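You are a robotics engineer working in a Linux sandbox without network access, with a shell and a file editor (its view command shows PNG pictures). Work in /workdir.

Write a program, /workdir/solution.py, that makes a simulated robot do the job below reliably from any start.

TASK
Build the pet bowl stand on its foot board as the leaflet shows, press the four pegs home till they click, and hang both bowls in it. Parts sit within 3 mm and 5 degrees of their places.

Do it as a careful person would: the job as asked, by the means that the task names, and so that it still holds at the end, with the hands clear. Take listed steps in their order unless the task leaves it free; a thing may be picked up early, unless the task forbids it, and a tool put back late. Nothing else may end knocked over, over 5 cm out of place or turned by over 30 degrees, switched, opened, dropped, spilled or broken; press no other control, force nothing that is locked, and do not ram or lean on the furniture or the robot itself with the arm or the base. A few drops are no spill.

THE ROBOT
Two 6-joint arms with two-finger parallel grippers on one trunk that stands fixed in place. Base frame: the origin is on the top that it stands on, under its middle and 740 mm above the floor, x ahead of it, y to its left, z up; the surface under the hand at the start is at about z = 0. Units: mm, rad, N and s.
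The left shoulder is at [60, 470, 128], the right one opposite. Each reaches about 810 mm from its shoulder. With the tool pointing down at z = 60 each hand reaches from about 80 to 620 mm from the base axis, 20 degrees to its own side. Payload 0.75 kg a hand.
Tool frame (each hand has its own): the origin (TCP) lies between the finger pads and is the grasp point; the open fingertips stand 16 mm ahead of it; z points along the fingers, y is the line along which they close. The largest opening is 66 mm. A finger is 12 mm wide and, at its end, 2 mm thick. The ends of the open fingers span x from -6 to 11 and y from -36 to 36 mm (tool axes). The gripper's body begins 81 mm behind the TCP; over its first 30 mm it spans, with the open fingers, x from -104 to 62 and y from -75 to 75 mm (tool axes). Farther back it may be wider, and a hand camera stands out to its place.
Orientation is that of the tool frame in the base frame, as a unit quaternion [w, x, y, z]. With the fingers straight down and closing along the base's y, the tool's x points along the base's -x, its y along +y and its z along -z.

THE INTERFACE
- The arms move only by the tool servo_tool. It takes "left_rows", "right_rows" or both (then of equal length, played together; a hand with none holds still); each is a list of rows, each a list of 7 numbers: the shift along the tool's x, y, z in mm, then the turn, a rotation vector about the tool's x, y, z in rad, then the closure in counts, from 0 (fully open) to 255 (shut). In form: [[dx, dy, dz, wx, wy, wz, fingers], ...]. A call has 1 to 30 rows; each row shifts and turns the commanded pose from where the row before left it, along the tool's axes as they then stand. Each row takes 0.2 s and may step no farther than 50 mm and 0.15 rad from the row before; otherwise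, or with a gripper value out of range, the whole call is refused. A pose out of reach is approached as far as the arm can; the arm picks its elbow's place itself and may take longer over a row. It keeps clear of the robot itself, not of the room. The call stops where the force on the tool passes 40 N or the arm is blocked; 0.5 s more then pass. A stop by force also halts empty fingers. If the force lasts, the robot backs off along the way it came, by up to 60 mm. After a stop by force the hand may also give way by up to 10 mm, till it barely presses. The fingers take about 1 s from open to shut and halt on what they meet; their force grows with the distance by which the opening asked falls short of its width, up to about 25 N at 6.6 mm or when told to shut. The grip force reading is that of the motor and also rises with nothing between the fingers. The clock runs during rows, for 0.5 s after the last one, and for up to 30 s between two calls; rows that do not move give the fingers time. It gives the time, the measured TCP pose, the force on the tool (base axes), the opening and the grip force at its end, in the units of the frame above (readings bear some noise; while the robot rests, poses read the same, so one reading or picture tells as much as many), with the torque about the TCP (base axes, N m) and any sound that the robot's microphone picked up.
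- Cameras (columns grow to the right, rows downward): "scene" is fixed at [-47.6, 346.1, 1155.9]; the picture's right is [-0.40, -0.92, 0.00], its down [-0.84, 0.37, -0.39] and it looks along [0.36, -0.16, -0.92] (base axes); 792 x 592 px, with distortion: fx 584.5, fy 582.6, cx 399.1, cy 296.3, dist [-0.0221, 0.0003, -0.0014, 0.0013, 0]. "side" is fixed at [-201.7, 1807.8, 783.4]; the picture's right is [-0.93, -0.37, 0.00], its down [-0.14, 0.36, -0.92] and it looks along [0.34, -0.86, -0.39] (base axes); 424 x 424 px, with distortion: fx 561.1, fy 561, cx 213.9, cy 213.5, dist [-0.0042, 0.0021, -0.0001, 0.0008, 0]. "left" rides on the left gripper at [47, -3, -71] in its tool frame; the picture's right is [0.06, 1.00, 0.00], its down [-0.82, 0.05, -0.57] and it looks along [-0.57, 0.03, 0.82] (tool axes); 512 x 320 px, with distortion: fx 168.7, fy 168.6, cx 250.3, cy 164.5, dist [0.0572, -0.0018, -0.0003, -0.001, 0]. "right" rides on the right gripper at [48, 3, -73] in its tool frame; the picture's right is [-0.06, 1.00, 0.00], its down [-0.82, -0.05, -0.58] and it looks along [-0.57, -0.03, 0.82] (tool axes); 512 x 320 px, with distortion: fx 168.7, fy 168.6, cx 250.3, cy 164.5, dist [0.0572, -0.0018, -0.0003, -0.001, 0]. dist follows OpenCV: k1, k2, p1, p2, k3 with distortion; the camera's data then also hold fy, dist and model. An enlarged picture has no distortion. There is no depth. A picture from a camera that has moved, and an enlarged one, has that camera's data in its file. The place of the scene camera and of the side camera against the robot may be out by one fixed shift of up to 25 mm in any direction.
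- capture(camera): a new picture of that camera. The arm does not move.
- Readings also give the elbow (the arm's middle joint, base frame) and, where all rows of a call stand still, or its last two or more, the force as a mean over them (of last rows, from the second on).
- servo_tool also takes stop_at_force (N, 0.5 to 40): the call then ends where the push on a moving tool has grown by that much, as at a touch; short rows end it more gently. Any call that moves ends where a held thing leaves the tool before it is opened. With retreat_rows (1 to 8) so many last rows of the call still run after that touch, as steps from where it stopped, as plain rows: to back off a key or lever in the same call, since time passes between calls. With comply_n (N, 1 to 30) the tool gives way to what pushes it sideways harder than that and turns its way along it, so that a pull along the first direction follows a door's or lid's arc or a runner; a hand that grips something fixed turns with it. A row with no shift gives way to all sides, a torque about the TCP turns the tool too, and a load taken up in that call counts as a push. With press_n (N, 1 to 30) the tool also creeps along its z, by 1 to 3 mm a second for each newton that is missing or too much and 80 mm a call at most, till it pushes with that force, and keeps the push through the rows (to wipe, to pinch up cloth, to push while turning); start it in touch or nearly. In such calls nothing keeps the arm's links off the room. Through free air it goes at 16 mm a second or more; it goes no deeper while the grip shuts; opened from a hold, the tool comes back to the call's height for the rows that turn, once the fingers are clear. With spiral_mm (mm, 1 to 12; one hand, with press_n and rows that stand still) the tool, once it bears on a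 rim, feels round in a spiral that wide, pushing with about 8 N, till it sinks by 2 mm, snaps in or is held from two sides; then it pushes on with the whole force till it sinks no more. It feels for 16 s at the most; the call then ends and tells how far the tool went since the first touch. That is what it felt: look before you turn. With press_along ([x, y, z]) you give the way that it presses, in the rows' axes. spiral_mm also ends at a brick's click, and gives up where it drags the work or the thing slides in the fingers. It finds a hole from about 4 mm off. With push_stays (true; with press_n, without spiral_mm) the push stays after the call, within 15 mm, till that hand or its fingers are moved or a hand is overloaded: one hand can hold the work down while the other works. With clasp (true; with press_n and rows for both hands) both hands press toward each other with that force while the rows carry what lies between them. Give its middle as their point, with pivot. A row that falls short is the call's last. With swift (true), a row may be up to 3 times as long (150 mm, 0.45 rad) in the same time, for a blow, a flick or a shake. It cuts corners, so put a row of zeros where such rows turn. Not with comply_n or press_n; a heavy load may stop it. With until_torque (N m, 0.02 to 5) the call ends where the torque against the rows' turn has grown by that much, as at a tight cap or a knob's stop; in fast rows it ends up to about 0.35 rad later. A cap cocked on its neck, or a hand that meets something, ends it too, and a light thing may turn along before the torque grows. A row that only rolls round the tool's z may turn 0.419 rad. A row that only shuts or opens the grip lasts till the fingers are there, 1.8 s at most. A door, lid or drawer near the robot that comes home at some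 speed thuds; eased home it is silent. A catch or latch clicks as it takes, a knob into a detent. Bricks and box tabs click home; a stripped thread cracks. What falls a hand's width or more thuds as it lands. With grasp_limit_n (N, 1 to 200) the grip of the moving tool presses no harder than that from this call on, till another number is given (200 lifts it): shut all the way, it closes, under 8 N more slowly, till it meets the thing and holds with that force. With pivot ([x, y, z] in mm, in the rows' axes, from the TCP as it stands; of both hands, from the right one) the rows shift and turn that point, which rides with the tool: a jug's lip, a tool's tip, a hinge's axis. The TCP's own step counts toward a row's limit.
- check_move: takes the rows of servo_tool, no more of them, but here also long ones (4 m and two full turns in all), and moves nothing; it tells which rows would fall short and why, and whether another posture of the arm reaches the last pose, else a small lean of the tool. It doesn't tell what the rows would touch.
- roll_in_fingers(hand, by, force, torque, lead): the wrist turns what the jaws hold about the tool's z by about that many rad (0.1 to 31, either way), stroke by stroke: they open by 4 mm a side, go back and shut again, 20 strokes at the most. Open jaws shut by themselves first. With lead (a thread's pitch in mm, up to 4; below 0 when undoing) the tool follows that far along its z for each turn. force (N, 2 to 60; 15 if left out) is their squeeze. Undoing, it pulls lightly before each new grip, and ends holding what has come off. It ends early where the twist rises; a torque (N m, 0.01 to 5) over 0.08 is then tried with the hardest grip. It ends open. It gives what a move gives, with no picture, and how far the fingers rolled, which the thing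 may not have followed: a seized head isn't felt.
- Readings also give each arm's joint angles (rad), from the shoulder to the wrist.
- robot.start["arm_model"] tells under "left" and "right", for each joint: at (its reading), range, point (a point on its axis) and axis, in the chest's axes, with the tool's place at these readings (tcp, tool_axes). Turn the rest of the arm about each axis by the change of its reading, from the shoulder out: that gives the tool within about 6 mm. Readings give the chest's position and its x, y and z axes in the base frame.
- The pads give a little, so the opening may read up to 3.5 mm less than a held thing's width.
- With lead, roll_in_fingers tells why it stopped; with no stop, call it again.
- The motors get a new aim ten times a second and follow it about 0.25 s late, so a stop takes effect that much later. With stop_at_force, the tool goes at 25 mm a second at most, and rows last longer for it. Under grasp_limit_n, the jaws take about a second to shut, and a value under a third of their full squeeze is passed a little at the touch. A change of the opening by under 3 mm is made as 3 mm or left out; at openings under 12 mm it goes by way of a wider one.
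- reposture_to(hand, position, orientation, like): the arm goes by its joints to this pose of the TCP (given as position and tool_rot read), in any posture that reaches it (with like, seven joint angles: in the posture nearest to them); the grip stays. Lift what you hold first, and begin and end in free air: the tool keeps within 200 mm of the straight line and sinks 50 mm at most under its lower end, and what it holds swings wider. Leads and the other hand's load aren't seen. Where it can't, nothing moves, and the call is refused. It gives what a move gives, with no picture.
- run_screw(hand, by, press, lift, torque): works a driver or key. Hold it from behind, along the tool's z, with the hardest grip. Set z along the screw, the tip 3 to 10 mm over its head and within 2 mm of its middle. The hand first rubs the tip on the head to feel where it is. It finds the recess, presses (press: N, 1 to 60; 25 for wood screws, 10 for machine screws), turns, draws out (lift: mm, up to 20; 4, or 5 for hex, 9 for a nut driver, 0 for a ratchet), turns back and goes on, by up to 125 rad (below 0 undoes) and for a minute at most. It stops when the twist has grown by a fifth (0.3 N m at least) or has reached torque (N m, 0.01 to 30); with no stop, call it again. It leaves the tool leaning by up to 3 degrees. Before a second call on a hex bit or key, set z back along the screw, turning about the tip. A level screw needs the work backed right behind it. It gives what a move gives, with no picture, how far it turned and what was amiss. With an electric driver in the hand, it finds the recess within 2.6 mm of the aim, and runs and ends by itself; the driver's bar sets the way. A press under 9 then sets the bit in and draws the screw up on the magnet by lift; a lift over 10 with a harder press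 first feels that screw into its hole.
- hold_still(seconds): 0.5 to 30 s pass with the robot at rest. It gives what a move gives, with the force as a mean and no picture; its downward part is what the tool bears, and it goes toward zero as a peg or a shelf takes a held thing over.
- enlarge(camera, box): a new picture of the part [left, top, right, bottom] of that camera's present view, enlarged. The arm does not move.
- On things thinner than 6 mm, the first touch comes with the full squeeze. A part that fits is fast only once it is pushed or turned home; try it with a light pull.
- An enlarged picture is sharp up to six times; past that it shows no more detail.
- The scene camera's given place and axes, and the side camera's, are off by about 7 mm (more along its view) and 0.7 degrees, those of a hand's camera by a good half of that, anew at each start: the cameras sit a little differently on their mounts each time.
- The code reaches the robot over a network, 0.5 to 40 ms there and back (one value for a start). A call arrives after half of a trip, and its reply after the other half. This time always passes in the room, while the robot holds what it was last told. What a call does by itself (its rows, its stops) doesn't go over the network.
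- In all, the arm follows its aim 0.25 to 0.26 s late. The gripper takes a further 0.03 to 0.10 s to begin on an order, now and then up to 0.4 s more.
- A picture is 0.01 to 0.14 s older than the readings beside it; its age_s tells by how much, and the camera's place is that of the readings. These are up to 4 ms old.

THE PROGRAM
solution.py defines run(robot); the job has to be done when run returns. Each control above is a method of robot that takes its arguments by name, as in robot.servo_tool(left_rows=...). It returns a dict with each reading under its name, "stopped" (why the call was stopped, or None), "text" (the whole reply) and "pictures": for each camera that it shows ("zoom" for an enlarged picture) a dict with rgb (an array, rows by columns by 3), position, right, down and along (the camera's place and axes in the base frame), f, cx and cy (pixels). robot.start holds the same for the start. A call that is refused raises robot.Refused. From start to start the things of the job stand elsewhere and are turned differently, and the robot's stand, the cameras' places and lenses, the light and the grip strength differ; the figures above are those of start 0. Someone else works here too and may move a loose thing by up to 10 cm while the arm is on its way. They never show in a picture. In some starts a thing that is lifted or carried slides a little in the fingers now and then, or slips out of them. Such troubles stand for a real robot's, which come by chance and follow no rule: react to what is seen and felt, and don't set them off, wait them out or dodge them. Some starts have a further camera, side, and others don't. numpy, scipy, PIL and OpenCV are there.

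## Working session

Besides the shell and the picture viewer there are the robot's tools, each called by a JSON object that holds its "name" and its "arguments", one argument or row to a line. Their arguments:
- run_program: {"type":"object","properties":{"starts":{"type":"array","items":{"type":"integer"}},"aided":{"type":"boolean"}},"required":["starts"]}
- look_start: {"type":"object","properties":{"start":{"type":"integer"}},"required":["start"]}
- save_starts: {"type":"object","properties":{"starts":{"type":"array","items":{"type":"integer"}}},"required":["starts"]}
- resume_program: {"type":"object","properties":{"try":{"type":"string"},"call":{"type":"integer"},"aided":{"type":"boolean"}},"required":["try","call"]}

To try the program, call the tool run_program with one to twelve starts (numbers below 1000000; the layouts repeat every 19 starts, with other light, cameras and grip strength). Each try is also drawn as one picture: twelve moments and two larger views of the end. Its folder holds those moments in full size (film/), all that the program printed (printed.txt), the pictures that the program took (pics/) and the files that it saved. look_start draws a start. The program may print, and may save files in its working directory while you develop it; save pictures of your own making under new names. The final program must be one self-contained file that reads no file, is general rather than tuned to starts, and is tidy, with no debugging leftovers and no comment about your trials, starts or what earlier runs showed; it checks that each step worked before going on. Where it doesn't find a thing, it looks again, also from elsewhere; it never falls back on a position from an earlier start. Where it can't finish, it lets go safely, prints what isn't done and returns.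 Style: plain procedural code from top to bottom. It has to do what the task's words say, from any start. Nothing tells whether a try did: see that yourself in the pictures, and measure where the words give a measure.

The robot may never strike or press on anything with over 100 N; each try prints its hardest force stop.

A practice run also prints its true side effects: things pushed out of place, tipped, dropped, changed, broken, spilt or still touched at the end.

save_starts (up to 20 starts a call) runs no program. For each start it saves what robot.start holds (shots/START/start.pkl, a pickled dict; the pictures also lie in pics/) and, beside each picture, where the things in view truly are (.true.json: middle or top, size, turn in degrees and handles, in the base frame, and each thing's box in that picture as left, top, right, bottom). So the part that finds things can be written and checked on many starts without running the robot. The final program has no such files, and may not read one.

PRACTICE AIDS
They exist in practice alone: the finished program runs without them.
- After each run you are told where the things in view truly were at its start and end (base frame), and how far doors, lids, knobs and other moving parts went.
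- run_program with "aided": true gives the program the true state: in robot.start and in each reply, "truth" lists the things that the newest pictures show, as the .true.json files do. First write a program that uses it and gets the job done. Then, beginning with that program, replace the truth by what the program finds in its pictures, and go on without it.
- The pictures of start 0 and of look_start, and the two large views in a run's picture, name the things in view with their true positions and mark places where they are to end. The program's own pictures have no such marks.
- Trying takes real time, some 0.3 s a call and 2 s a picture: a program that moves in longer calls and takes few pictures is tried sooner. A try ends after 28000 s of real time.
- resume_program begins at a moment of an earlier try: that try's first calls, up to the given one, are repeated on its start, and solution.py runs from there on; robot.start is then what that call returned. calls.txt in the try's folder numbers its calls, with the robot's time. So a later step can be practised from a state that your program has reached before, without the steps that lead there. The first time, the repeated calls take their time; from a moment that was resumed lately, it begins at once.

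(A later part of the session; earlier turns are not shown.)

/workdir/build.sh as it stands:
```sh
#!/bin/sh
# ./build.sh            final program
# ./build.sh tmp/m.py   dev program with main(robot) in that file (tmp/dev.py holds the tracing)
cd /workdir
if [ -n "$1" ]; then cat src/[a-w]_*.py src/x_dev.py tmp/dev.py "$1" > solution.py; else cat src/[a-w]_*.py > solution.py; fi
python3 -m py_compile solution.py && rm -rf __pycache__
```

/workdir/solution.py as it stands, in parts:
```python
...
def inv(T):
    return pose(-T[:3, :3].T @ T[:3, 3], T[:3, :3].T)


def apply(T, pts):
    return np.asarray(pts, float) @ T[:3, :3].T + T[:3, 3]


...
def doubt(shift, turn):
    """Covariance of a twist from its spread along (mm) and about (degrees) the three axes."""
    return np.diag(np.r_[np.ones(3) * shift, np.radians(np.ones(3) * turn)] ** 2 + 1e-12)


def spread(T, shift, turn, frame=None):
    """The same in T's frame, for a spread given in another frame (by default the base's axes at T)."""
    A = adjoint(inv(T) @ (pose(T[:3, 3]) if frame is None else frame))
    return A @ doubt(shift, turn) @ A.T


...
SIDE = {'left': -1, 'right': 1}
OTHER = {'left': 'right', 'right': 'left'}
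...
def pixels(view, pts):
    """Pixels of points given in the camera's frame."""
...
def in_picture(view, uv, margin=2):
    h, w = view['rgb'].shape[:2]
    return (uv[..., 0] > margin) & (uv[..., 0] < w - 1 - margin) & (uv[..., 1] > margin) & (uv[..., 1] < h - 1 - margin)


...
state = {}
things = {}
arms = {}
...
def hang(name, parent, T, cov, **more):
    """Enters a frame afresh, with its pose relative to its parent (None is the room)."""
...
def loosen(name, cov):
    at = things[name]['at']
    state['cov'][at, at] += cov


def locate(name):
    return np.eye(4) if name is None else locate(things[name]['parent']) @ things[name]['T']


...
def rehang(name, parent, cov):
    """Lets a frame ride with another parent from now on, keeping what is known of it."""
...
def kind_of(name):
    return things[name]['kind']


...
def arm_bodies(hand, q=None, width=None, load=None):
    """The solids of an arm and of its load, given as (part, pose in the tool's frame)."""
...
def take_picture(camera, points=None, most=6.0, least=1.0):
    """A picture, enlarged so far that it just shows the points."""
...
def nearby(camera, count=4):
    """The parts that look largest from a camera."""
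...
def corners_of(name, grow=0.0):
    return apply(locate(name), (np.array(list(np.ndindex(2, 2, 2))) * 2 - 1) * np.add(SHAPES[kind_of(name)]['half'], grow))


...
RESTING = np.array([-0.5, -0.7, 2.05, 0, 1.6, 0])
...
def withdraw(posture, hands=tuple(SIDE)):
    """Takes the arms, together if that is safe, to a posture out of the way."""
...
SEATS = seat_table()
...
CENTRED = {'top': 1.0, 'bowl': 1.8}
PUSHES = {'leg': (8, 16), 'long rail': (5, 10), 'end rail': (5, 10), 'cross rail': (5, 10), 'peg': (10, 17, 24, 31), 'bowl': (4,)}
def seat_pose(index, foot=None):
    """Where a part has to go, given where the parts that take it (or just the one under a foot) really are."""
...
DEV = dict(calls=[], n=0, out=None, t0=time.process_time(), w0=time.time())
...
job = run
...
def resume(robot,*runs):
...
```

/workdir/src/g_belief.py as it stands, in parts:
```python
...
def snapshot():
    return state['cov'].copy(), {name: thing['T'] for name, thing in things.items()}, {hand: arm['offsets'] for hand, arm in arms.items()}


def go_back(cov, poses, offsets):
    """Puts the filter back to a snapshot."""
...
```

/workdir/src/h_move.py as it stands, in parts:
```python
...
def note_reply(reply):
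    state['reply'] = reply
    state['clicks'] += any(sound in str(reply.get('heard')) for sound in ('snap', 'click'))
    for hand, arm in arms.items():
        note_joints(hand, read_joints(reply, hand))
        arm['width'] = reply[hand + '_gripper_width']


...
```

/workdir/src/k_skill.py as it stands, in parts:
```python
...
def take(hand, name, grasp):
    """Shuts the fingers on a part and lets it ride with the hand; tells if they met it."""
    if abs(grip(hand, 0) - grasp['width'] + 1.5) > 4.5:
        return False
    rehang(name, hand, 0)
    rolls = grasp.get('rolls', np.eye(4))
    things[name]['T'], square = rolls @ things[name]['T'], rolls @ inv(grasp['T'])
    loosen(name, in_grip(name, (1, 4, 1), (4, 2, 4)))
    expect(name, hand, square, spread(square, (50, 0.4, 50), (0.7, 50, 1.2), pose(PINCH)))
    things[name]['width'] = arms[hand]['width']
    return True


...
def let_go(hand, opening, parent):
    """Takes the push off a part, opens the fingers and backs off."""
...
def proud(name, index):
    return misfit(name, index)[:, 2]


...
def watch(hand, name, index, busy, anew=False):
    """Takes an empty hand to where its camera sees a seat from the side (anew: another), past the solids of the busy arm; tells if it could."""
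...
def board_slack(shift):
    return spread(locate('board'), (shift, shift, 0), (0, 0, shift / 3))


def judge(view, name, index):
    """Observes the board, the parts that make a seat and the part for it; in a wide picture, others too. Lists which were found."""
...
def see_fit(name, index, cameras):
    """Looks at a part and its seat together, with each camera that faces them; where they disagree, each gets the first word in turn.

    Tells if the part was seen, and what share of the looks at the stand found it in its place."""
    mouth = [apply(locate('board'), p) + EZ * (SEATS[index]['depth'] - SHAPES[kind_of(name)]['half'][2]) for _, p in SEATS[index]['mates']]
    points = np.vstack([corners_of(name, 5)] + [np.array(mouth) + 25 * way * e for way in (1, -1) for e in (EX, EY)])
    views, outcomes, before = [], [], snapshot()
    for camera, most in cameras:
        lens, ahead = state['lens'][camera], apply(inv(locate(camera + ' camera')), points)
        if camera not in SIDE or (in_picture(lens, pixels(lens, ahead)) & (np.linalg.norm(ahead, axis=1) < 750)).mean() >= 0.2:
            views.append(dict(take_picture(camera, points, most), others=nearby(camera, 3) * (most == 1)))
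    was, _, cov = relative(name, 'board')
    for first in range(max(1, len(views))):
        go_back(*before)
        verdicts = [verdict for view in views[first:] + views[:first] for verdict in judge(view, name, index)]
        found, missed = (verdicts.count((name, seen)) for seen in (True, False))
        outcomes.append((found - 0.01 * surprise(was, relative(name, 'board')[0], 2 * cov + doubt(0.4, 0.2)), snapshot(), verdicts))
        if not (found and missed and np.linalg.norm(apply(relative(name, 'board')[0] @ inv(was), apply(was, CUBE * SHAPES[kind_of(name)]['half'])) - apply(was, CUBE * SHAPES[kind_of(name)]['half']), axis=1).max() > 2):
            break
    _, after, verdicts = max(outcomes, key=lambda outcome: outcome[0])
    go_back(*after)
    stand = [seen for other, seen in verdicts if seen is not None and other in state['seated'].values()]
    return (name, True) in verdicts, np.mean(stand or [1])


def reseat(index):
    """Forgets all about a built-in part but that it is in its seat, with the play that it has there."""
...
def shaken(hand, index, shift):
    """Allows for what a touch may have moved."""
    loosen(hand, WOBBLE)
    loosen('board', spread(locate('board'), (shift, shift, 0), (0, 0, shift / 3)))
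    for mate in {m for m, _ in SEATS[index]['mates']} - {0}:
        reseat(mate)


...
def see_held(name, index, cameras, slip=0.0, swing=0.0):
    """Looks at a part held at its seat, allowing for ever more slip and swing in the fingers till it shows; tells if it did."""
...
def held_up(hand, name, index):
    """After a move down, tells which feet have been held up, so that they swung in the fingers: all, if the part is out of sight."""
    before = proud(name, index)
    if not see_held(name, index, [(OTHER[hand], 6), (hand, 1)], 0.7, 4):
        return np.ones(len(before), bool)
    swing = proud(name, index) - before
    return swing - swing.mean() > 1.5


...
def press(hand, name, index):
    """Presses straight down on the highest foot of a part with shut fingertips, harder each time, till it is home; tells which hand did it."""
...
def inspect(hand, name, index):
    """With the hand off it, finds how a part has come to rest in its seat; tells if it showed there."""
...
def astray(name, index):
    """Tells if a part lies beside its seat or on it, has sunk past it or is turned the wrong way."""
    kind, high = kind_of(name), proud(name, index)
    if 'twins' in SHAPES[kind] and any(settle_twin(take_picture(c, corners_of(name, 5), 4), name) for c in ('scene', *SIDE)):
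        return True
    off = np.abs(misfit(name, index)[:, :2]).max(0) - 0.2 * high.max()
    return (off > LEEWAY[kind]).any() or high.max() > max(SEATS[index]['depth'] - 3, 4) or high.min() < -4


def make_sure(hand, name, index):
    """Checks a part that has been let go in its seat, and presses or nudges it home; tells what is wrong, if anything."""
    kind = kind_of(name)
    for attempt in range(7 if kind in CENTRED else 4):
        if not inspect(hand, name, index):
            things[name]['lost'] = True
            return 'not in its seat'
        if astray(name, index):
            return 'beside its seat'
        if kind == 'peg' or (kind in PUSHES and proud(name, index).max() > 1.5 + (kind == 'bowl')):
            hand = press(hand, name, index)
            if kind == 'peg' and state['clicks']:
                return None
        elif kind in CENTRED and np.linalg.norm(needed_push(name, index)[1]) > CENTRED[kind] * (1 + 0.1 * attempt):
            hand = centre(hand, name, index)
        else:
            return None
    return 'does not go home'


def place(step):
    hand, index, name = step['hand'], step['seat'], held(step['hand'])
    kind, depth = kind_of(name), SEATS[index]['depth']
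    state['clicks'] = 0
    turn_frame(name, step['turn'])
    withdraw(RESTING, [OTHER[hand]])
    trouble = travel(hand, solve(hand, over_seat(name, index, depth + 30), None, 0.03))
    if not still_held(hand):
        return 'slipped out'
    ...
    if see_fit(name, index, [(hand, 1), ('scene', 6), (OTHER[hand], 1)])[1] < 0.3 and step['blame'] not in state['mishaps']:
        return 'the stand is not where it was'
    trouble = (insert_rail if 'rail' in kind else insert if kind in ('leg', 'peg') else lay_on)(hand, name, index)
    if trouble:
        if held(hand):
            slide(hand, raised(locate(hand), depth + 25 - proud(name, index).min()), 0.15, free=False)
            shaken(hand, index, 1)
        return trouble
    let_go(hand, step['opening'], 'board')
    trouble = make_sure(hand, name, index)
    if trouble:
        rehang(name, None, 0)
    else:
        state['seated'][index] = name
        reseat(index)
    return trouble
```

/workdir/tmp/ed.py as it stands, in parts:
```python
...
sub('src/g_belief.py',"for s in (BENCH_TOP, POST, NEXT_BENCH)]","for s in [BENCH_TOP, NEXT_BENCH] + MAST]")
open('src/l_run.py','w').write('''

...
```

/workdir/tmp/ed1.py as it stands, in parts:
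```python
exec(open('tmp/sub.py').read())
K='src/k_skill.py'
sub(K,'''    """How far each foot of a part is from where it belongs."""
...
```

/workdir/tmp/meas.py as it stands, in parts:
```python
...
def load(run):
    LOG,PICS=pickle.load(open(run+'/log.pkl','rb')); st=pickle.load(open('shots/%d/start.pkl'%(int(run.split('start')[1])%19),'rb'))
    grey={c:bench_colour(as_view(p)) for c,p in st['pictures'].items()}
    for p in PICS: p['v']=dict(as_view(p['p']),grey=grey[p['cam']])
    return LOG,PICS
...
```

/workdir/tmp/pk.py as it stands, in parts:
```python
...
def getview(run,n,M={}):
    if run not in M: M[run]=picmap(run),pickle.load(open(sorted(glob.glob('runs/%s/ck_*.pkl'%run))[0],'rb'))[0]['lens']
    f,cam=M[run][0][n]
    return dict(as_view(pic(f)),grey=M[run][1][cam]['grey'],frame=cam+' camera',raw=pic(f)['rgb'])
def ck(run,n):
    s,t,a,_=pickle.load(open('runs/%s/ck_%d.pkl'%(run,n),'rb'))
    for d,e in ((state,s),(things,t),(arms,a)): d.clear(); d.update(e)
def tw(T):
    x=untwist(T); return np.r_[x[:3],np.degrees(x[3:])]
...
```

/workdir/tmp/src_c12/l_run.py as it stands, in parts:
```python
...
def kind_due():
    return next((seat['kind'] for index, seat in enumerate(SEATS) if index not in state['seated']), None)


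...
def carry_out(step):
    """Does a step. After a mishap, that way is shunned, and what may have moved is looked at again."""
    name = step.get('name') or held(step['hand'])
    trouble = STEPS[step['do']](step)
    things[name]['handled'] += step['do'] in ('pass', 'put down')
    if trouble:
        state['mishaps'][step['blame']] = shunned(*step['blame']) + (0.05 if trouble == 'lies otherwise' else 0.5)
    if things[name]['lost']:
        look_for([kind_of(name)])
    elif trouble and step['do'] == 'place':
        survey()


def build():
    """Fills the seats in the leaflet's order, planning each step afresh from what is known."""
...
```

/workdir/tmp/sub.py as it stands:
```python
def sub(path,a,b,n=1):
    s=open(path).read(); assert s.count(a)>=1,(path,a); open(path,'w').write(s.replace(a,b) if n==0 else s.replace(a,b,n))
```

```bash
cd /workdir && cat > tmp/e.py <<'E'
from sub import sub
s=open('src/k_skill.py').read()
a=s.index("    views, outcomes, before = [], [], snapshot()"); b=s.index("    _, after, verdicts = max(outcomes")
s=s[:a]+'''    on_board = lambda: apply(inv(locate('board')), corners_of(name))
    views, outcomes, before, was = [], [], snapshot(), on_board()
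    for camera, most in cameras:
        lens, ahead = state['lens'][camera], apply(inv(locate(camera + ' camera')), points)
        if camera not in SIDE or (in_picture(lens, pixels(lens, ahead)) & (np.linalg.norm(ahead, axis=1) < 750)).mean() >= 0.2:
            views.append(dict(take_picture(camera, points, most), others=nearby(camera, 3) * (most == 1)))
    for first in range(max(1, len(views))):
        go_back(*before)
        verdicts = [verdict for view in views[first:] + views[:first] for verdict in judge(view, name, index)]
        moved = np.linalg.norm(on_board() - was, axis=1).max()
        outcomes.append((verdicts.count((name, True)) - moved / 100, snapshot(), verdicts))
        if moved < 2 or (name, False) not in verdicts:
            break
'''+s[b:]
open('src/k_skill.py','w').write(s)
sub('src/k_skill.py','''    loosen('board', spread(locate('board'), (shift, shift, 0), (0, 0, shift / 3)))
''','''    loosen('board', board_slack(shift))
''')
sub('src/k_skill.py','''    before = proud(name, index)
    if not see_held(''','''    before = proud(name, index)
    loosen('board', board_slack(0.5 * (kind_of(name) == 'leg')))
    if not see_held(''')
sub('src/k_skill.py',"high.max() > max(SEATS[index]['depth'] - 3, 4) or high.min() < -4","high.max() > max(SEATS[index]['depth'] - 3, 4) or high.mean() < -4")
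sub('src/k_skill.py','''    """Checks a part that has been let go in its seat, and presses or nudges it home; tells what is wrong, if anything."""
    kind = kind_of(name)
    for attempt in range(7 if kind in CENTRED else 4):
        if not inspect(hand, name, index):
            things[name]['lost'] = True
            return 'not in its seat'
        if astray(name, index):
            return 'beside its seat'
        if kind == 'peg' or (kind in PUSHES and proud(name, index).max() > 1.5 + (kind == 'bowl')):
            hand = press(hand, name, index)
            if kind == 'peg' and state['clicks']:
                return None
''','''    """Checks a part that has been let go in its seat, and presses or nudges it home; tells what is wrong, if anything.

    Before a part counts as astray, it is looked at from another side."""
    kind, doubted, presses = kind_of(name), False, 0
    for attempt in range(8 if kind in CENTRED else 5):
        seen = inspect(hand, name, index)
        if not seen or astray(name, index):
            if doubted:
                things[name]['lost'] = not seen
                return 'not in its seat'
            doubted = True
            watch(hand, name, index, arm_bodies(OTHER[hand]), True)
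            shaken(hand, index, 3)
        elif kind == 'peg' or (kind in PUSHES and proud(name, index).max() > min(2.6, 1.5 + (kind == 'bowl') + 0.5 * presses)):
            hand, presses = press(hand, name, index), presses + 1
            if kind == 'peg' and state['clicks']:
                return None
''')
sub('src/k_skill.py','''    let_go(hand, step['opening'], 'board')
    trouble = make_sure(hand, name, index)
    if trouble:
        rehang(name, None, 0)
    else:
        state['seated'][index] = name
        reseat(index)
    return trouble
''','''    let_go(hand, step['opening'], 'board')
    things[name]['left in'] = hand, index
    return book(hand, name, index)
''')
sub('src/k_skill.py','''def place(step):''','''def book(hand, name, index):
    """Counts a part as built in, once it is surely home; else tells what is wrong."""
    trouble = make_sure(hand, name, index)
    if trouble:
        rehang(name, None, 0)
    else:
        state['seated'][index] = name
        reseat(index)
    return trouble


def place(step):''')
sub('src/k_skill.py','''    things[name]['width'] = arms[hand]['width']
''','''    things[name].update({'width': arms[hand]['width'], 'left in': None})
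''')
sub('src/l_run.py','''    if things[name]['lost']:
        look_for''','''    if things[name]['lost'] and step['do'] == 'pick' and things[name].get('left in'):
        hand, index = things[name].pop('left in')
        hang(name, 'board', inv(locate('board')) @ seat_pose(index), doubt(1, 1), lost=False)
        book(hand, name, index)
    if things[name]['lost']:
        look_for''')
sub('src/l_run.py','''After a mishap, that way is shunned, and what may have moved is looked at again."""''','''After a mishap, that way is shunned, and what may have moved is looked at again.

    A part that is missing where it seemed to have gone astray may be in its seat after all."""''')
E
PYTHONPATH=tmp python3 tmp/e.py
cat > tmp/m.py <<'E'
def main(robot):
    if robot.start['t'] < 1: return job(robot)
    resume(robot, '037'); state['mishaps'].clear(); DEV['cap'] = 2
    DEV['until'] = {'leg': 'long rail', 'top': 'bowl', 'peg': 'bowl', 'cross rail': 'top'}.get(kind_due())
    build(); withdraw(RESTING)
E
./build.sh tmp/m.py && python3 -c "import ast;ast.parse(open('solution.py').read())"; for r in 221 223 226 222; do echo $r; grep STEP runs/037_start$r/dbg.txt | cut -c1-60 | head -4; done
```

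```text
221
 61    85 STEP pick right leg 3 58 [('right', 58), ('left', 
 72    98 STEP pass right [('right', 68), ('left', 34)] 1.0 
 85   116 STEP place left 4 57.0 [('left', 68)] 0.0 cpu 0
132   160 STEP pick right leg 1 58 [('right', 58), ('left', 
223
 57    79 STEP pick right leg 4 58 [('right', 58), ('left', 
 68    92 STEP pass right [('right', 68), ('left', 34)] 0.9 
 81   112 STEP place left 1 57.1 [('left', 68)] -0.1 cpu 0
132   161 STEP pick right leg 3 58 [('right', 63), ('left', 
226
 58    84 STEP pick right leg 1 58 [('right', 58), ('left', 
 60    88 STEP pick right leg 2 58 [('right', 58), ('left', 
 70    98 STEP pass right [('right', 68), ('left', 34)] 1.0 
 87   122 STEP place left 4 57.1 [('left', 68)] 0.0 cpu 0
222
 56    76 STEP pick left peg 4 46 [('left', 8), ('left', 4)]
 67    92 STEP put down left 44.4 [('left', 13), ('left', 4)
 75   106 STEP pick right leg 1 58 [('right', 58), ('left', 
 85   120 STEP pass right [('right', 68), ('left', 34)] 1.0 
```

```bash
cd /workdir && cat > tmp/e.py <<'E'
from sub import sub
sub('src/l_run.py','''    if things[name]['lost'] and step['do'] == 'pick' and things[name].get('left in'):
        hand, index = things[name].pop('left in')
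''','''    hand, index = things[name].get('left in') or (None, 0)
    if things[name]['lost'] and step['do'] == 'pick' and index not in state['seated']:
''')
E
PYTHONPATH=tmp python3 tmp/e.py; ./build.sh tmp/m.py; cat > tmp/t.py <<'E'
exec(open('tmp/pk.py').read())
# replay inspect's first look on the recorded pictures
for run,c,ns,name,index in (('037_start221',85,(115,116,117),'leg 3',4),('037_start226',87,(120,121,122),'leg 2',4),('037_start223',81,(115,116,117),'leg 4',1)):
    ck(run,c); O=pickle.load(open(f'runs/{run}/obs.pkl','rb')); calls=pickle.load(open(f'runs/{run}/calls.pkl','rb'))
    state['robot']=None; state['clicks']=0
    r=[r for k,kw,r in calls[:ns[0]] if 'left_joint angles' in r][-1]; note_reply(r)
    first={o['frame']:o for o in reversed(O) if o['n'] in ns and o['name']=='board'}
    for h in SIDE: things[h]['T']=things[h]['T']@inv(locate(h))@(locate('board')@inv(first[h+' camera']['T'])@first[h+' camera']['V']@inv(things[h+' camera']['T']))
    hang(name,'board',SEATS[index]['T'].copy(),doubt((1,1,1.4),(1.5,5,2)))
    it=iter(ns); take_picture=lambda *a: (lambda v: dict(v,T=locate(v['frame'])))(getview(run,next(it)))
    print(run,see_fit(name,index,[('right',6),('left',1),('scene',6)]),tw(inv(seat_pose(index))@locate(name)))
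E
python3 tmp/t.py
```

```text
037_start221 (True, np.float64(0.6666666666666666)) [ 0.15  0.4   0.26 -0.25  0.13  0.01]
037_start226 (True, np.float64(1.0)) [-0.85  0.08 -0.28 -0.18  0.3  -0.36]
037_start223 (True, np.float64(0.6666666666666666)) [-0.23 -0.46  0.46  0.06 -0.23  0.01]
```

{"name": "run_program", "arguments": {
  "starts": [229,231,232,234,236,238,239,228,237,240,241,242]
}}

```text
start 229: the program ran to its end; ended at 1144 s after 1063 calls; force stops 0; side effects: none; picture: runs/038_start229/film.png
truly, at the start (base frame, mm): foot board middle [204.0, -27.0, 12.0], turned 96.0 degrees; stand leg middle [295.0, -280.0, 15.0], turned -171.0 degrees; stand leg middle [297.0, -448.0, 15.0], turned 168.0 degrees; stand leg middle [367.0, -396.0, 15.0], turned -177.0 degrees; stand leg middle [430.0, -364.0, 15.0], turned -172.0 degrees; long rail middle [459.0, -28.0, 14.0], turned -93.0 degrees; end rail middle [171.0, 365.0, 14.0], turned -106.0 degrees; long rail middle [416.0, -5.0, 14.0], turned -87.0 degrees; end rail middle [397.0, 425.0, 14.0], turned 0.0 degrees; narrow cross rail middle [580.0, -448.0, 10.0], turned -178.0 degrees; two-hole stand top middle [395.0, 300.0, 7.0], turned 0.0 degrees; steel pet bowl middle [124.0, -301.0, 20.0], turned -8.0 degrees; steel pet bowl middle [527.0, -297.0, 20.0], turned -90.0 degrees; dark peg middle [517.0, 123.0, 25.0], turned -75.0 degrees; dark peg middle [614.0, 285.0, 7.0], turned -11.0 degrees; dark peg middle [343.0, 17.0, 7.0], turned 112.0 degrees
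truly, at the end (base frame, mm): foot board middle [204.0, -27.0, 12.0], turned 96.0 degrees; stand leg middle [154.0, -179.0, 61.0], turned 6.0 degrees; stand leg middle [122.0, 110.0, 61.0], turned -84.0 degrees; stand leg middle [254.0, 124.0, 61.0], turned -174.0 degrees; stand leg middle [285.0, -164.0, 61.0], turned 96.0 degrees; long rail middle [270.0, -20.0, 100.0], turned 96.0 degrees; end rail middle [220.0, -172.0, 100.0], turned -174.0 degrees; long rail middle [138.0, -35.0, 100.0], turned -84.0 degrees; end rail middle [188.0, 117.0, 100.0], turned 6.0 degrees; narrow cross rail middle [204.0, -27.0, 104.0], turned -174.0 degrees; two-hole stand top middle [204.0, -28.0, 121.0], turned 96.0 degrees; steel pet bowl middle [198.0, 44.0, 111.0], turned 91.0 degrees; steel pet bowl middle [212.0, -97.0, 111.0], turned -115.0 degrees; dark peg middle [254.0, 124.0, 119.0], turned 50.0 degrees; dark peg middle [122.0, 110.0, 119.0], turned 123.0 degrees; dark peg middle [285.0, -164.0, 119.0], turned -150.0 degrees
The stand is built and both bowls hang in it.
seated 16 cpu 142 wall 1687

start 231: the program ran to its end; ended at 1258 s after 1090 calls; force stops 0; side effects: none; picture: runs/038_start231/film.png
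truly, at the start (base frame, mm): foot board middle [343.0, 19.0, 12.0], turned -89.0 degrees; stand leg middle [229.0, -383.0, 15.0], turned -176.0 degrees; stand leg middle [320.0, -448.0, 15.0], turned -170.0 degrees; stand leg middle [371.0, -455.0, 15.0], turned -172.0 degrees; stand leg middle [429.0, -414.0, 15.0], turned -171.0 degrees; long rail middle [456.0, -114.0, 14.0], turned -89.0 degrees; end rail middle [429.0, 470.0, 14.0], turned 158.0 degrees; long rail middle [496.0, 2.0, 14.0], turned -91.0 degrees; end rail middle [558.0, 459.0, 14.0], turned -118.0 degrees; narrow cross rail middle [522.0, -346.0, 10.0], turned 49.0 degrees; two-hole stand top middle [395.0, 300.0, 7.0], turned 0.0 degrees; steel pet bowl middle [99.0, -173.0, 20.0], turned -169.0 degrees; steel pet bowl middle [348.0, -250.0, 20.0], turned -10.0 degrees; dark peg middle [602.0, 331.0, 7.0], turned -6.0 degrees; dark peg middle [576.0, -245.0, 7.0], turned 17.0 degrees; dark peg middle [542.0, -162.0, 7.0], turned -102.0 degrees
truly, at the end (base frame, mm): foot board middle [343.0, 19.0, 12.0], turned -89.0 degrees; stand leg middle [275.0, 163.0, 61.0], turned -89.0 degrees; stand leg middle [411.0, -125.0, 61.0], turned 91.0 degrees; stand leg middle [279.0, -127.0, 61.0], turned 1.0 degrees; stand leg middle [407.0, 165.0, 61.0], turned -179.0 degrees; long rail middle [410.0, 20.0, 100.0], turned 91.0 degrees; end rail middle [345.0, -126.0, 100.0], turned 1.0 degrees; long rail middle [277.0, 18.0, 100.0], turned -89.0 degrees; end rail middle [341.0, 164.0, 100.0], turned -179.0 degrees; narrow cross rail middle [343.0, 19.0, 104.0], turned 1.0 degrees; two-hole stand top middle [344.0, 19.0, 121.0], turned 91.0 degrees; steel pet bowl middle [345.0, -52.0, 111.0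], turned -133.0 degrees; steel pet bowl middle [343.0, 89.0, 111.0], turned -100.0 degrees; dark peg middle [407.0, 165.0, 119.0], turned -124.0 degrees; dark peg middle [279.0, -127.0, 119.0], turned -29.0 degrees; dark peg middle [275.0, 163.0, 119.0], turned -102.0 degrees
The stand is built and both bowls hang in it.
seated 16 cpu 135 wall 1789

start 232: the program ran to its end; ended at 1352 s after 1198 calls; force stops 0; side effects: none; picture: runs/038_start232/film.png
truly, at the start (base frame, mm): foot board middle [283.0, -15.0, 12.0], turned 91.0 degrees; stand leg middle [210.0, -451.0, 15.0], turned 179.0 degrees; stand leg middle [302.0, -460.0, 15.0], turned -168.0 degrees; stand leg middle [362.0, -436.0, 15.0], turned -159.0 degrees; stand leg middle [447.0, -461.0, 15.0], turned -136.0 degrees; long rail middle [434.0, -14.0, 14.0], turned -80.0 degrees; end rail middle [265.0, 493.0, 14.0], turned -93.0 degrees; long rail middle [501.0, 19.0, 14.0], turned -87.0 degrees; end rail middle [490.0, 487.0, 14.0], turned 158.0 degrees; narrow cross rail middle [625.0, -447.0, 10.0], turned 0.0 degrees; two-hole stand top middle [397.0, 295.0, 7.0], turned -2.0 degrees; steel pet bowl middle [274.0, -275.0, 20.0], turned -92.0 degrees; steel pet bowl middle [455.0, -271.0, 20.0], turned -95.0 degrees; dark peg middle [555.0, 165.0, 7.0], turned 16.0 degrees; dark peg middle [440.0, -178.0, 7.0], turned 133.0 degrees; dark peg middle [579.0, -319.0, 7.0], turned -42.0 degrees
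truly, at the end (base frame, mm): foot board middle [283.0, -15.0, 12.0], turned 91.0 degrees; stand leg middle [352.0, -158.0, 60.0], turned 91.0 degrees; stand leg middle [214.0, 129.0, 60.0], turned -89.0 degrees; stand leg middle [220.0, -161.0, 60.0], turned 1.0 degrees; stand leg middle [346.0, 132.0, 60.0], turned -179.0 degrees; long rail middle [349.0, -13.0, 100.0], turned 91.0 degrees; end rail middle [286.0, -159.0, 100.0], turned 1.0 degrees; long rail middle [217.0, -16.0, 100.0], turned -89.0 degrees; end rail middle [280.0, 130.0, 100.0], turned -179.0 degrees; narrow cross rail middle [283.0, -14.0, 104.0], turned 1.0 degrees; two-hole stand top middle [284.0, -14.0, 121.0], turned 91.0 degrees; steel pet bowl middle [274.0, -275.0, 20.0], turned -92.0 degrees; steel pet bowl middle [282.0, 56.0, 111.0], turned -124.0 degrees; dark peg middle [346.0, 132.0, 119.0], turned 150.0 degrees; dark peg middle [352.0, -158.0, 119.0], turned -114.0 degrees; dark peg middle [220.0, -161.0, 119.0], turned -69.0 degrees
long rail 1 place not in its seat
bowl 1 pick not there
bowl 2 pick not there
bowl 1 pick not there
bowl 2 pick not there
bowl 1 pick not there
seated 15 cpu 175 wall 1928

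start 234: the program ran to its end; ended at 2048 s after 1973 calls; force stops 35, the hardest at 52 N; side effects: none; picture: runs/038_start234/film.png
truly, at the start (base frame, mm): foot board middle [262.0, 124.0, 12.0], turned 93.0 degrees; stand leg middle [137.0, -301.0, 15.0], turned 179.0 degrees; stand leg middle [235.0, -297.0, 15.0], turned 157.0 degrees; stand leg middle [341.0, -330.0, 15.0], turned -155.0 degrees; stand leg middle [432.0, -332.0, 15.0], turned -148.0 degrees; long rail middle [431.0, 137.0, 14.0], turned -78.0 degrees; end rail middle [476.0, 543.0, 14.0], turned 6.0 degrees; long rail middle [511.0, 74.0, 14.0], turned -89.0 degrees; end rail middle [308.0, 602.0, 14.0], turned 10.0 degrees; narrow cross rail middle [632.0, -251.0, 10.0], turned 71.0 degrees; two-hole stand top middle [395.0, 400.0, 7.0], turned 0.0 degrees; steel pet bowl middle [214.0, -157.0, 20.0], turned -89.0 degrees; steel pet bowl middle [401.0, -177.0, 20.0], turned -89.0 degrees; dark peg middle [556.0, -108.0, 7.0], turned 39.0 degrees; dark peg middle [537.0, 286.0, 7.0], turned 51.0 degrees; dark peg middle [418.0, -57.0, 7.0], turned 70.0 degrees
truly, at the end (base frame, mm): foot board middle [262.0, 124.0, 12.0], turned 93.0 degrees; stand leg middle [321.0, 272.0, 61.0], turned -177.0 degrees; stand leg middle [204.0, -25.0, 61.0], turned 5.0 degrees; stand leg middle [187.0, 265.0, 61.0], turned -87.0 degrees; stand leg middle [337.0, -17.0, 61.0], turned 93.0 degrees; long rail middle [194.0, 120.0, 100.0], turned -86.0 degrees; end rail middle [252.0, 268.0, 101.0], turned 3.0 degrees; long rail middle [330.0, 127.0, 101.0], turned 93.0 degrees; end rail middle [270.0, -21.0, 100.0], turned -177.0 degrees; narrow cross rail middle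 [265.0, 123.0, 104.0], turned -177.0 degrees; two-hole stand top middle [264.0, 123.0, 122.0], turned 92.0 degrees; steel pet bowl middle [214.0, -157.0, 20.0], turned -89.0 degrees; steel pet bowl middle [401.0, -177.0, 20.0], turned -89.0 degrees; dark peg middle [337.0, -18.0, 120.0], turned -79.0 degrees; dark peg middle [323.0, 272.0, 121.0], turned -84.0 degrees; dark peg middle [194.0, 264.0, 136.0], turned 140.0 degrees
peg 1 place does not go home
peg 2 place does not go home
peg 3 place does not go home
peg 3 place does not go home
peg 3 place does not go home
peg 3 place does not go home
peg 3 place does not go home
seated 13 cpu 199 wall 2719

start 236: the program ran to its end; ended at 1376 s after 1259 calls; force stops 0; side effects: none; picture: runs/038_start236/film.png
truly, at the start (base frame, mm): foot board middle [334.0, 217.0, 12.0], turned -87.0 degrees; stand leg middle [165.0, -91.0, 15.0], turned -151.0 degrees; stand leg middle [204.0, -242.0, 15.0], turned -136.0 degrees; stand leg middle [365.0, -243.0, 15.0], turned -147.0 degrees; stand leg middle [437.0, -210.0, 15.0], turned -169.0 degrees; long rail middle [139.0, 224.0, 14.0], turned -67.0 degrees; end rail middle [151.0, 637.0, 14.0], turned -6.0 degrees; long rail middle [505.0, 205.0, 14.0], turned -90.0 degrees; end rail middle [518.0, 703.0, 14.0], turned -26.0 degrees; narrow cross rail middle [567.0, -306.0, 10.0], turned 55.0 degrees; two-hole stand top middle [371.0, 513.0, 7.0], turned -3.0 degrees; steel pet bowl middle [369.0, -56.0, 20.0], turned -173.0 degrees; steel pet bowl middle [648.0, -114.0, 20.0], turned -74.0 degrees; dark peg middle [466.0, 116.0, 7.0], turned -2.0 degrees; dark peg middle [683.0, 479.0, 7.0], turned 18.0 degrees; dark peg middle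 [543.0, 26.0, 7.0], turned 15.0 degrees
truly, at the end (base frame, mm): foot board middle [335.0, 216.0, 12.0], turned -87.0 degrees; stand leg middle [262.0, 358.0, 61.0], turned -87.0 degrees; stand leg middle [394.0, 365.0, 61.0], turned -177.0 degrees; stand leg middle [408.0, 75.0, 61.0], turned 93.0 degrees; stand leg middle [276.0, 68.0, 61.0], turned 3.0 degrees; end rail middle [343.0, 72.0, 100.0], turned 3.0 degrees; long rail middle [401.0, 219.0, 100.0], turned 93.0 degrees; end rail middle [328.0, 361.0, 100.0], turned 3.0 degrees; narrow cross rail middle [335.0, 217.0, 104.0], turned -177.0 degrees; two-hole stand top middle [336.0, 217.0, 121.0], turned -87.0 degrees; steel pet bowl middle [340.0, 147.0, 111.0], turned -125.0 degrees; steel pet bowl middle [332.0, 287.0, 111.0], turned 50.0 degrees; dark peg middle [276.0, 68.0, 119.0], turned -59.0 degrees; dark peg middle [408.0, 75.0, 120.0], turned -151.0 degrees; dark peg middle [262.0, 358.0, 119.0], turned -157.0 degrees; dark peg middle [394.0, 365.0, 119.0], turned -131.0 degrees
leg 1 pick slipped out
long rail 1 place slipped out
The stand is built and both bowls hang in it.
seated 16 cpu 179 wall 1988

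start 238: the program ran to its end; ended at 1312 s after 1205 calls; force stops 0; side effects: none; picture: runs/038_start238/film.png
truly, at the start (base frame, mm): foot board middle [318.0, 69.0, 12.0], turned -91.0 degrees; stand leg middle [256.0, -312.0, 15.0], turned -176.0 degrees; stand leg middle [318.0, -331.0, 15.0], turned -173.0 degrees; stand leg middle [370.0, -382.0, 15.0], turned -172.0 degrees; stand leg middle [380.0, -232.0, 15.0], turned -178.0 degrees; long rail middle [438.0, 102.0, 14.0], turned -87.0 degrees; end rail middle [350.0, 506.0, 14.0], turned -43.0 degrees; long rail middle [490.0, 47.0, 14.0], turned -89.0 degrees; end rail middle [521.0, 522.0, 14.0], turned -107.0 degrees; narrow cross rail middle [489.0, -206.0, 10.0], turned 60.0 degrees; two-hole stand top middle [346.0, 350.0, 7.0], turned -3.0 degrees; steel pet bowl middle [96.0, -171.0, 20.0], turned 163.0 degrees; steel pet bowl middle [624.0, -336.0, 20.0], turned 17.0 degrees; dark peg middle [538.0, 179.0, 7.0], turned -66.0 degrees; dark peg middle [559.0, 291.0, 7.0], turned -99.0 degrees; dark peg middle [525.0, 232.0, 7.0], turned 135.0 degrees
truly, at the end (base frame, mm): foot board middle [318.0, 69.0, 12.0], turned -91.0 degrees; stand leg middle [381.0, -77.0, 60.0], turned 89.0 degrees; stand leg middle [387.0, 212.0, 61.0], turned 179.0 degrees; stand leg middle [255.0, 215.0, 61.0], turned -91.0 degrees; stand leg middle [249.0, -75.0, 60.0], turned -1.0 degrees; long rail middle [252.0, 70.0, 100.0], turned -91.0 degrees; end rail middle [321.0, 214.0, 100.0], turned -1.0 degrees; long rail middle [384.0, 68.0, 100.0], turned 89.0 degrees; end rail middle [315.0, -76.0, 100.0], turned -1.0 degrees; narrow cross rail middle [318.0, 69.0,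 104.0], turned 179.0 degrees; two-hole stand top middle [318.0, 69.0, 121.0], turned -91.0 degrees; steel pet bowl middle [318.0, -1.0, 111.0], turned -139.0 degrees; steel pet bowl middle [319.0, 141.0, 111.0], turned -5.0 degrees; dark peg middle [249.0, -75.0, 119.0], turned 135.0 degrees; dark peg middle [387.0, 212.0, 120.0], turned -143.0 degrees; dark peg middle [255.0, 215.0, 119.0], turned 168.0 degrees
bowl 2 pick not there
bowl 1 place slipped out
bowl 2 place slipped out
The stand is built and both bowls hang in it.
seated 16 cpu 156 wall 1867

start 239: the program ran to its end; ended at 1270 s after 1256 calls; force stops 0; side effects: none; picture: runs/038_start239/film.png
truly, at the start (base frame, mm): foot board middle [250.0, 32.0, 12.0], turned 174.0 degrees; stand leg middle [240.0, -459.0, 15.0], turned -157.0 degrees; stand leg middle [309.0, -452.0, 15.0], turned -161.0 degrees; stand leg middle [379.0, -444.0, 15.0], turned -174.0 degrees; stand leg middle [438.0, -458.0, 15.0], turned -172.0 degrees; long rail middle [456.0, 18.0, 14.0], turned -91.0 degrees; end rail middle [316.0, 434.0, 14.0], turned 173.0 degrees; long rail middle [501.0, 58.0, 14.0], turned -87.0 degrees; end rail middle [276.0, 513.0, 14.0], turned -16.0 degrees; narrow cross rail middle [564.0, -444.0, 10.0], turned -150.0 degrees; two-hole stand top middle [401.0, 297.0, 7.0], turned -1.0 degrees; steel pet bowl middle [194.0, -257.0, 20.0], turned 113.0 degrees; steel pet bowl middle [461.0, -269.0, 20.0], turned -85.0 degrees; dark peg middle [553.0, 77.0, 25.0], turned -89.0 degrees; dark peg middle [557.0, 165.0, 7.0], turned -3.0 degrees; dark peg middle [591.0, -258.0, 7.0], turned 127.0 degrees
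truly, at the end (base frame, mm): foot board middle [250.0, 32.0, 12.0], turned 174.0 degrees; stand leg middle [113.0, 112.0, 60.0], turned -96.0 degrees; stand leg middle [99.0, -19.0, 60.0], turned -6.0 degrees; stand leg middle [388.0, -49.0, 60.0], turned 84.0 degrees; stand leg middle [401.0, 83.0, 60.0], turned 174.0 degrees; long rail middle [244.0, -34.0, 100.0], turned -6.0 degrees; end rail middle [106.0, 47.0, 100.0], turned -96.0 degrees; long rail middle [257.0, 98.0, 100.0], turned 174.0 degrees; end rail middle [394.0, 17.0, 100.0], turned 84.0 degrees; narrow cross rail middle [250.0, 32.0, 104.0], turned -96.0 degrees; two-hole stand top middle [250.0, 32.0, 121.0], turned -6.0 degrees; steel pet bowl middle [320.0, 26.0, 111.0], turned -149.0 degrees; steel pet bowl middle [180.0, 38.0, 111.0], turned -124.0 degrees; dark peg middle [401.0, 83.0, 119.0], turned -48.0 degrees; dark peg middle [99.0, -19.0, 119.0], turned 21.0 degrees; dark peg middle [113.0, 112.0, 119.0], turned -79.0 degrees
The stand is built and both bowls hang in it.
seated 16 cpu 145 wall 2007

start 228: the program ran to its end; ended at 1327 s after 1306 calls; force stops 0; side effects: none; picture: runs/038_start228/film.png
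truly, at the start (base frame, mm): foot board middle [242.0, 259.0, 12.0], turned 8.0 degrees; stand leg middle [148.0, -167.0, 15.0], turned -148.0 degrees; stand leg middle [264.0, -237.0, 15.0], turned 175.0 degrees; stand leg middle [366.0, -225.0, 15.0], turned 175.0 degrees; stand leg middle [451.0, -144.0, 15.0], turned -173.0 degrees; long rail middle [468.0, 215.0, 14.0], turned -88.0 degrees; end rail middle [192.0, 694.0, 14.0], turned -135.0 degrees; long rail middle [505.0, 205.0, 14.0], turned -90.0 degrees; end rail middle [616.0, 666.0, 14.0], turned -11.0 degrees; narrow cross rail middle [574.0, -297.0, 10.0], turned -122.0 degrees; two-hole stand top middle [334.0, 531.0, 7.0], turned 4.0 degrees; steel pet bowl middle [285.0, -64.0, 20.0], turned 17.0 degrees; steel pet bowl middle [557.0, -112.0, 20.0], turned -99.0 degrees; dark peg middle [626.0, 483.0, 7.0], turned 62.0 degrees; dark peg middle [351.0, 69.0, 7.0], turned 24.0 degrees; dark peg middle [489.0, 5.0, 7.0], turned -50.0 degrees
truly, at the end (base frame, mm): foot board middle [242.0, 259.0, 12.0], turned 8.0 degrees; stand leg middle [90.0, 305.0, 60.0], turned -83.0 degrees; stand leg middle [394.0, 213.0, 60.0], turned 98.0 degrees; stand leg middle [377.0, 344.0, 60.0], turned -172.0 degrees; stand leg middle [107.0, 175.0, 60.0], turned 8.0 degrees; long rail middle [233.0, 324.0, 100.0], turned -172.0 degrees; end rail middle [98.0, 240.0, 100.0], turned 97.0 degrees; long rail middle [251.0, 194.0, 100.0], turned 8.0 degrees; end rail middle [386.0, 278.0, 100.0], turned -82.0 degrees; narrow cross rail middle [242.0, 259.0, 104.0], turned -82.0 degrees; two-hole stand top middle [242.0, 259.0, 121.0], turned 7.0 degrees; steel pet bowl middle [173.0, 250.0, 111.0], turned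 55.0 degrees; steel pet bowl middle [312.0, 268.0, 111.0], turned -96.0 degrees; dark peg middle [107.0, 175.0, 119.0], turned 170.0 degrees; dark peg middle [377.0, 344.0, 119.0], turned -114.0 degrees; dark peg middle [394.0, 213.0, 119.0], turned -117.0 degrees
The stand is built and both bowls hang in it.
seated 16 cpu 152 wall 2155

start 237: the program ran to its end; ended at 1145 s after 1050 calls; force stops 0; side effects: none; picture: runs/038_start237/film.png
truly, at the start (base frame, mm): foot board middle [169.0, 216.0, 12.0], turned 15.0 degrees; stand leg middle [177.0, -307.0, 15.0], turned -151.0 degrees; stand leg middle [263.0, -301.0, 15.0], turned -170.0 degrees; stand leg middle [312.0, -254.0, 15.0], turned -170.0 degrees; stand leg middle [369.0, -286.0, 15.0], turned -178.0 degrees; long rail middle [407.0, 188.0, 14.0], turned -89.0 degrees; end rail middle [402.0, 565.0, 14.0], turned -175.0 degrees; long rail middle [448.0, 189.0, 14.0], turned -89.0 degrees; end rail middle [381.0, 646.0, 14.0], turned 146.0 degrees; narrow cross rail middle [515.0, -256.0, 10.0], turned 162.0 degrees; two-hole stand top middle [350.0, 448.0, 7.0], turned -1.0 degrees; steel pet bowl middle [171.0, -84.0, 20.0], turned -111.0 degrees; steel pet bowl middle [410.0, -116.0, 20.0], turned -89.0 degrees; dark peg middle [500.0, 253.0, 25.0], turned -93.0 degrees; dark peg middle [498.0, 209.0, 25.0], turned -93.0 degrees; dark peg middle [380.0, -6.0, 7.0], turned 144.0 degrees
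truly, at the end (base frame, mm): foot board middle [169.0, 216.0, 12.0], turned 15.0 degrees; stand leg middle [46.0, 115.0, 61.0], turned 15.0 degrees; stand leg middle [326.0, 189.0, 61.0], turned 105.0 degrees; stand leg middle [12.0, 243.0, 61.0], turned -75.0 degrees; stand leg middle [293.0, 317.0, 61.0], turned -165.0 degrees; long rail middle [152.0, 279.0, 100.0], turned -165.0 degrees; end rail middle [309.0, 253.0, 100.0], turned 105.0 degrees; long rail middle [186.0, 152.0, 100.0], turned 15.0 degrees; end rail middle [29.0, 179.0, 100.0], turned 105.0 degrees; narrow cross rail middle [170.0, 210.0, 68.0], turned -75.0 degrees; two-hole stand top middle [169.0, 215.0, 121.0], turned -165.0 degrees; steel pet bowl middle [237.0, 234.0, 111.0], turned -22.0 degrees; steel pet bowl middle [101.0, 198.0, 111.0], turned -58.0 degrees; dark peg middle [293.0, 317.0, 119.0], turned -153.0 degrees; dark peg middle [326.0, 189.0, 119.0], turned -3.0 degrees; dark peg middle [12.0, 243.0, 119.0], turned 123.0 degrees
leg 2 pick not there
top pick slipped out
The stand is built and both bowls hang in it.
seated 16 cpu 128 wall 1881

start 240: the program ran to its end; ended at 1360 s after 1241 calls; force stops 0; side effects: none; picture: runs/038_start240/film.png
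truly, at the start (base frame, mm): foot board middle [338.0, 109.0, 12.0], turned -92.0 degrees; stand leg middle [182.0, -301.0, 15.0], turned -140.0 degrees; stand leg middle [279.0, -266.0, 15.0], turned -161.0 degrees; stand leg middle [376.0, -335.0, 15.0], turned -160.0 degrees; stand leg middle [465.0, -308.0, 15.0], turned 172.0 degrees; long rail middle [468.0, 123.0, 14.0], turned -93.0 degrees; end rail middle [385.0, 529.0, 14.0], turned 174.0 degrees; long rail middle [505.0, 105.0, 14.0], turned -90.0 degrees; end rail middle [536.0, 558.0, 14.0], turned 74.0 degrees; narrow cross rail middle [528.0, -157.0, 10.0], turned 64.0 degrees; two-hole stand top middle [381.0, 397.0, 7.0], turned 0.0 degrees; steel pet bowl middle [151.0, -35.0, 20.0], turned 83.0 degrees; steel pet bowl middle [399.0, -167.0, 20.0], turned -87.0 degrees; dark peg middle [540.0, -71.0, 7.0], turned 179.0 degrees; dark peg middle [638.0, -135.0, 7.0], turned -73.0 degrees; dark peg middle [653.0, -229.0, 7.0], turned -51.0 degrees
truly, at the end (base frame, mm): foot board middle [338.0, 109.0, 12.0], turned -92.0 degrees; stand leg middle [410.0, 251.0, 60.0], turned 178.0 degrees; stand leg middle [265.0, -33.0, 60.0], turned -2.0 degrees; stand leg middle [278.0, 256.0, 60.0], turned -92.0 degrees; stand leg middle [397.0, -39.0, 60.0], turned 87.0 degrees; long rail middle [404.0, 106.0, 100.0], turned 87.0 degrees; end rail middle [331.0, -36.0, 100.0], turned -2.0 degrees; long rail middle [271.0, 111.0, 100.0], turned -93.0 degrees; end rail middle [344.0, 254.0, 100.0], turned -3.0 degrees; narrow cross rail middle [338.0, 109.0, 104.0], turned -2.0 degrees; two-hole stand top middle [338.0, 109.0, 121.0], turned -93.0 degrees; steel pet bowl middle [341.0, 179.0, 111.0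], turned -129.0 degrees; steel pet bowl middle [334.0, 39.0, 111.0], turned -123.0 degrees; dark peg middle [265.0, -33.0, 119.0], turned -48.0 degrees; dark peg middle [278.0, 256.0, 119.0], turned 178.0 degrees; dark peg middle [410.0, 251.0, 119.0], turned -97.0 degrees
The stand is built and both bowls hang in it.
seated 16 cpu 155 wall 2086

start 241: the program ran to its end; ended at 1389 s after 1307 calls; force stops 0; side effects: none; picture: runs/038_start241/film.png
truly, at the start (base frame, mm): foot board middle [322.0, 15.0, 12.0], turned -91.0 degrees; stand leg middle [220.0, -430.0, 15.0], turned 175.0 degrees; stand leg middle [303.0, -463.0, 15.0], turned -161.0 degrees; stand leg middle [371.0, -415.0, 15.0], turned -159.0 degrees; stand leg middle [456.0, -401.0, 15.0], turned -178.0 degrees; long rail middle [452.0, -35.0, 14.0], turned -92.0 degrees; end rail middle [611.0, 410.0, 14.0], turned -121.0 degrees; long rail middle [504.0, -4.0, 14.0], turned -84.0 degrees; end rail middle [270.0, 497.0, 14.0], turned 27.0 degrees; narrow cross rail middle [577.0, -428.0, 10.0], turned 93.0 degrees; two-hole stand top middle [334.0, 324.0, 7.0], turned -1.0 degrees; steel pet bowl middle [216.0, -252.0, 20.0], turned -5.0 degrees; steel pet bowl middle [414.0, -253.0, 20.0], turned 1.0 degrees; dark peg middle [553.0, -209.0, 7.0], turned 27.0 degrees; dark peg middle [539.0, 170.0, 7.0], turned 49.0 degrees; dark peg middle [464.0, 186.0, 7.0], turned 142.0 degrees
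truly, at the end (base frame, mm): foot board middle [322.0, 14.0, 12.0], turned -91.0 degrees; stand leg middle [385.0, -132.0, 61.0], turned 89.0 degrees; stand leg middle [391.0, 158.0, 61.0], turned 179.0 degrees; stand leg middle [254.0, -129.0, 61.0], turned -1.0 degrees; stand leg middle [259.0, 161.0, 61.0], turned -91.0 degrees; long rail middle [257.0, 16.0, 100.0], turned -91.0 degrees; end rail middle [320.0, -131.0, 100.0], turned -1.0 degrees; long rail middle [389.0, 13.0, 100.0], turned 89.0 degrees; end rail middle [325.0, 159.0, 100.0], turned -1.0 degrees; narrow cross rail middle [323.0, 15.0, 104.0], turned -1.0 degrees; two-hole stand top middle [323.0, 14.0, 121.0], turned 89.0 degrees; steel pet bowl middle [324.0, 85.0, 111.0], turned 70.0 degrees; steel pet bowl middle [322.0, -55.0, 111.0], turned -47.0 degrees; dark peg middle [385.0, -132.0, 119.0], turned -114.0 degrees; dark peg middle [259.0, 161.0, 119.0], turned -129.0 degrees; dark peg middle [254.0, -129.0, 119.0], turned 149.0 degrees
The stand is built and both bowls hang in it.
seated 16 cpu 160 wall 2105

start 242: the program ran to its end; ended at 1335 s after 1187 calls; force stops 0; side effects: none; picture: runs/038_start242/film.png
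truly, at the start (base frame, mm): foot board middle [316.0, 190.0, 12.0], turned -92.0 degrees; stand leg middle [156.0, -125.0, 15.0], turned 160.0 degrees; stand leg middle [288.0, -214.0, 15.0], turned -170.0 degrees; stand leg middle [350.0, -252.0, 15.0], turned -175.0 degrees; stand leg middle [425.0, -206.0, 15.0], turned -154.0 degrees; long rail middle [463.0, 172.0, 14.0], turned -86.0 degrees; end rail middle [140.0, 257.0, 14.0], turned -44.0 degrees; long rail middle [505.0, 205.0, 14.0], turned -90.0 degrees; end rail middle [444.0, 713.0, 14.0], turned -24.0 degrees; narrow cross rail middle [500.0, -331.0, 10.0], turned 1.0 degrees; two-hole stand top middle [404.0, 529.0, 7.0], turned 0.0 degrees; steel pet bowl middle [301.0, -71.0, 20.0], turned -83.0 degrees; steel pet bowl middle [457.0, -70.0, 20.0], turned -90.0 degrees; dark peg middle [452.0, 396.0, 7.0], turned -101.0 degrees; dark peg middle [517.0, 388.0, 7.0], turned -78.0 degrees; dark peg middle [508.0, -229.0, 7.0], turned -104.0 degrees
truly, at the end (base frame, mm): foot board middle [316.0, 190.0, 12.0], turned -92.0 degrees; stand leg middle [254.0, 337.0, 60.0], turned -92.0 degrees; stand leg middle [386.0, 333.0, 60.0], turned 178.0 degrees; stand leg middle [245.0, 47.0, 60.0], turned -2.0 degrees; stand leg middle [377.0, 43.0, 60.0], turned 88.0 degrees; long rail middle [382.0, 188.0, 100.0], turned 88.0 degrees; long rail middle [250.0, 192.0, 100.0], turned -92.0 degrees; end rail middle [320.0, 335.0, 100.0], turned -2.0 degrees; narrow cross rail middle [316.0, 190.0, 104.0], turned 178.0 degrees; two-hole stand top middle [316.0, 191.0, 121.0], turned 88.0 degrees; steel pet bowl middle [319.0, 261.0, 111.0], turned -6.0 degrees; steel pet bowl middle [313.0, 121.0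, 111.0], turned -123.0 degrees; dark peg middle [377.0, 43.0, 119.0], turned 68.0 degrees; dark peg middle [386.0, 333.0, 119.0], turned -155.0 degrees; dark peg middle [245.0, 47.0, 119.0], turned -56.0 degrees; dark peg middle [254.0, 337.0, 119.0], turned 81.0 degrees
bowl 2 pick not there
bowl 1 place out of sight
no plan bowl
The stand is built and both bowls hang in it.
seated 16 cpu 179 wall 2143
```

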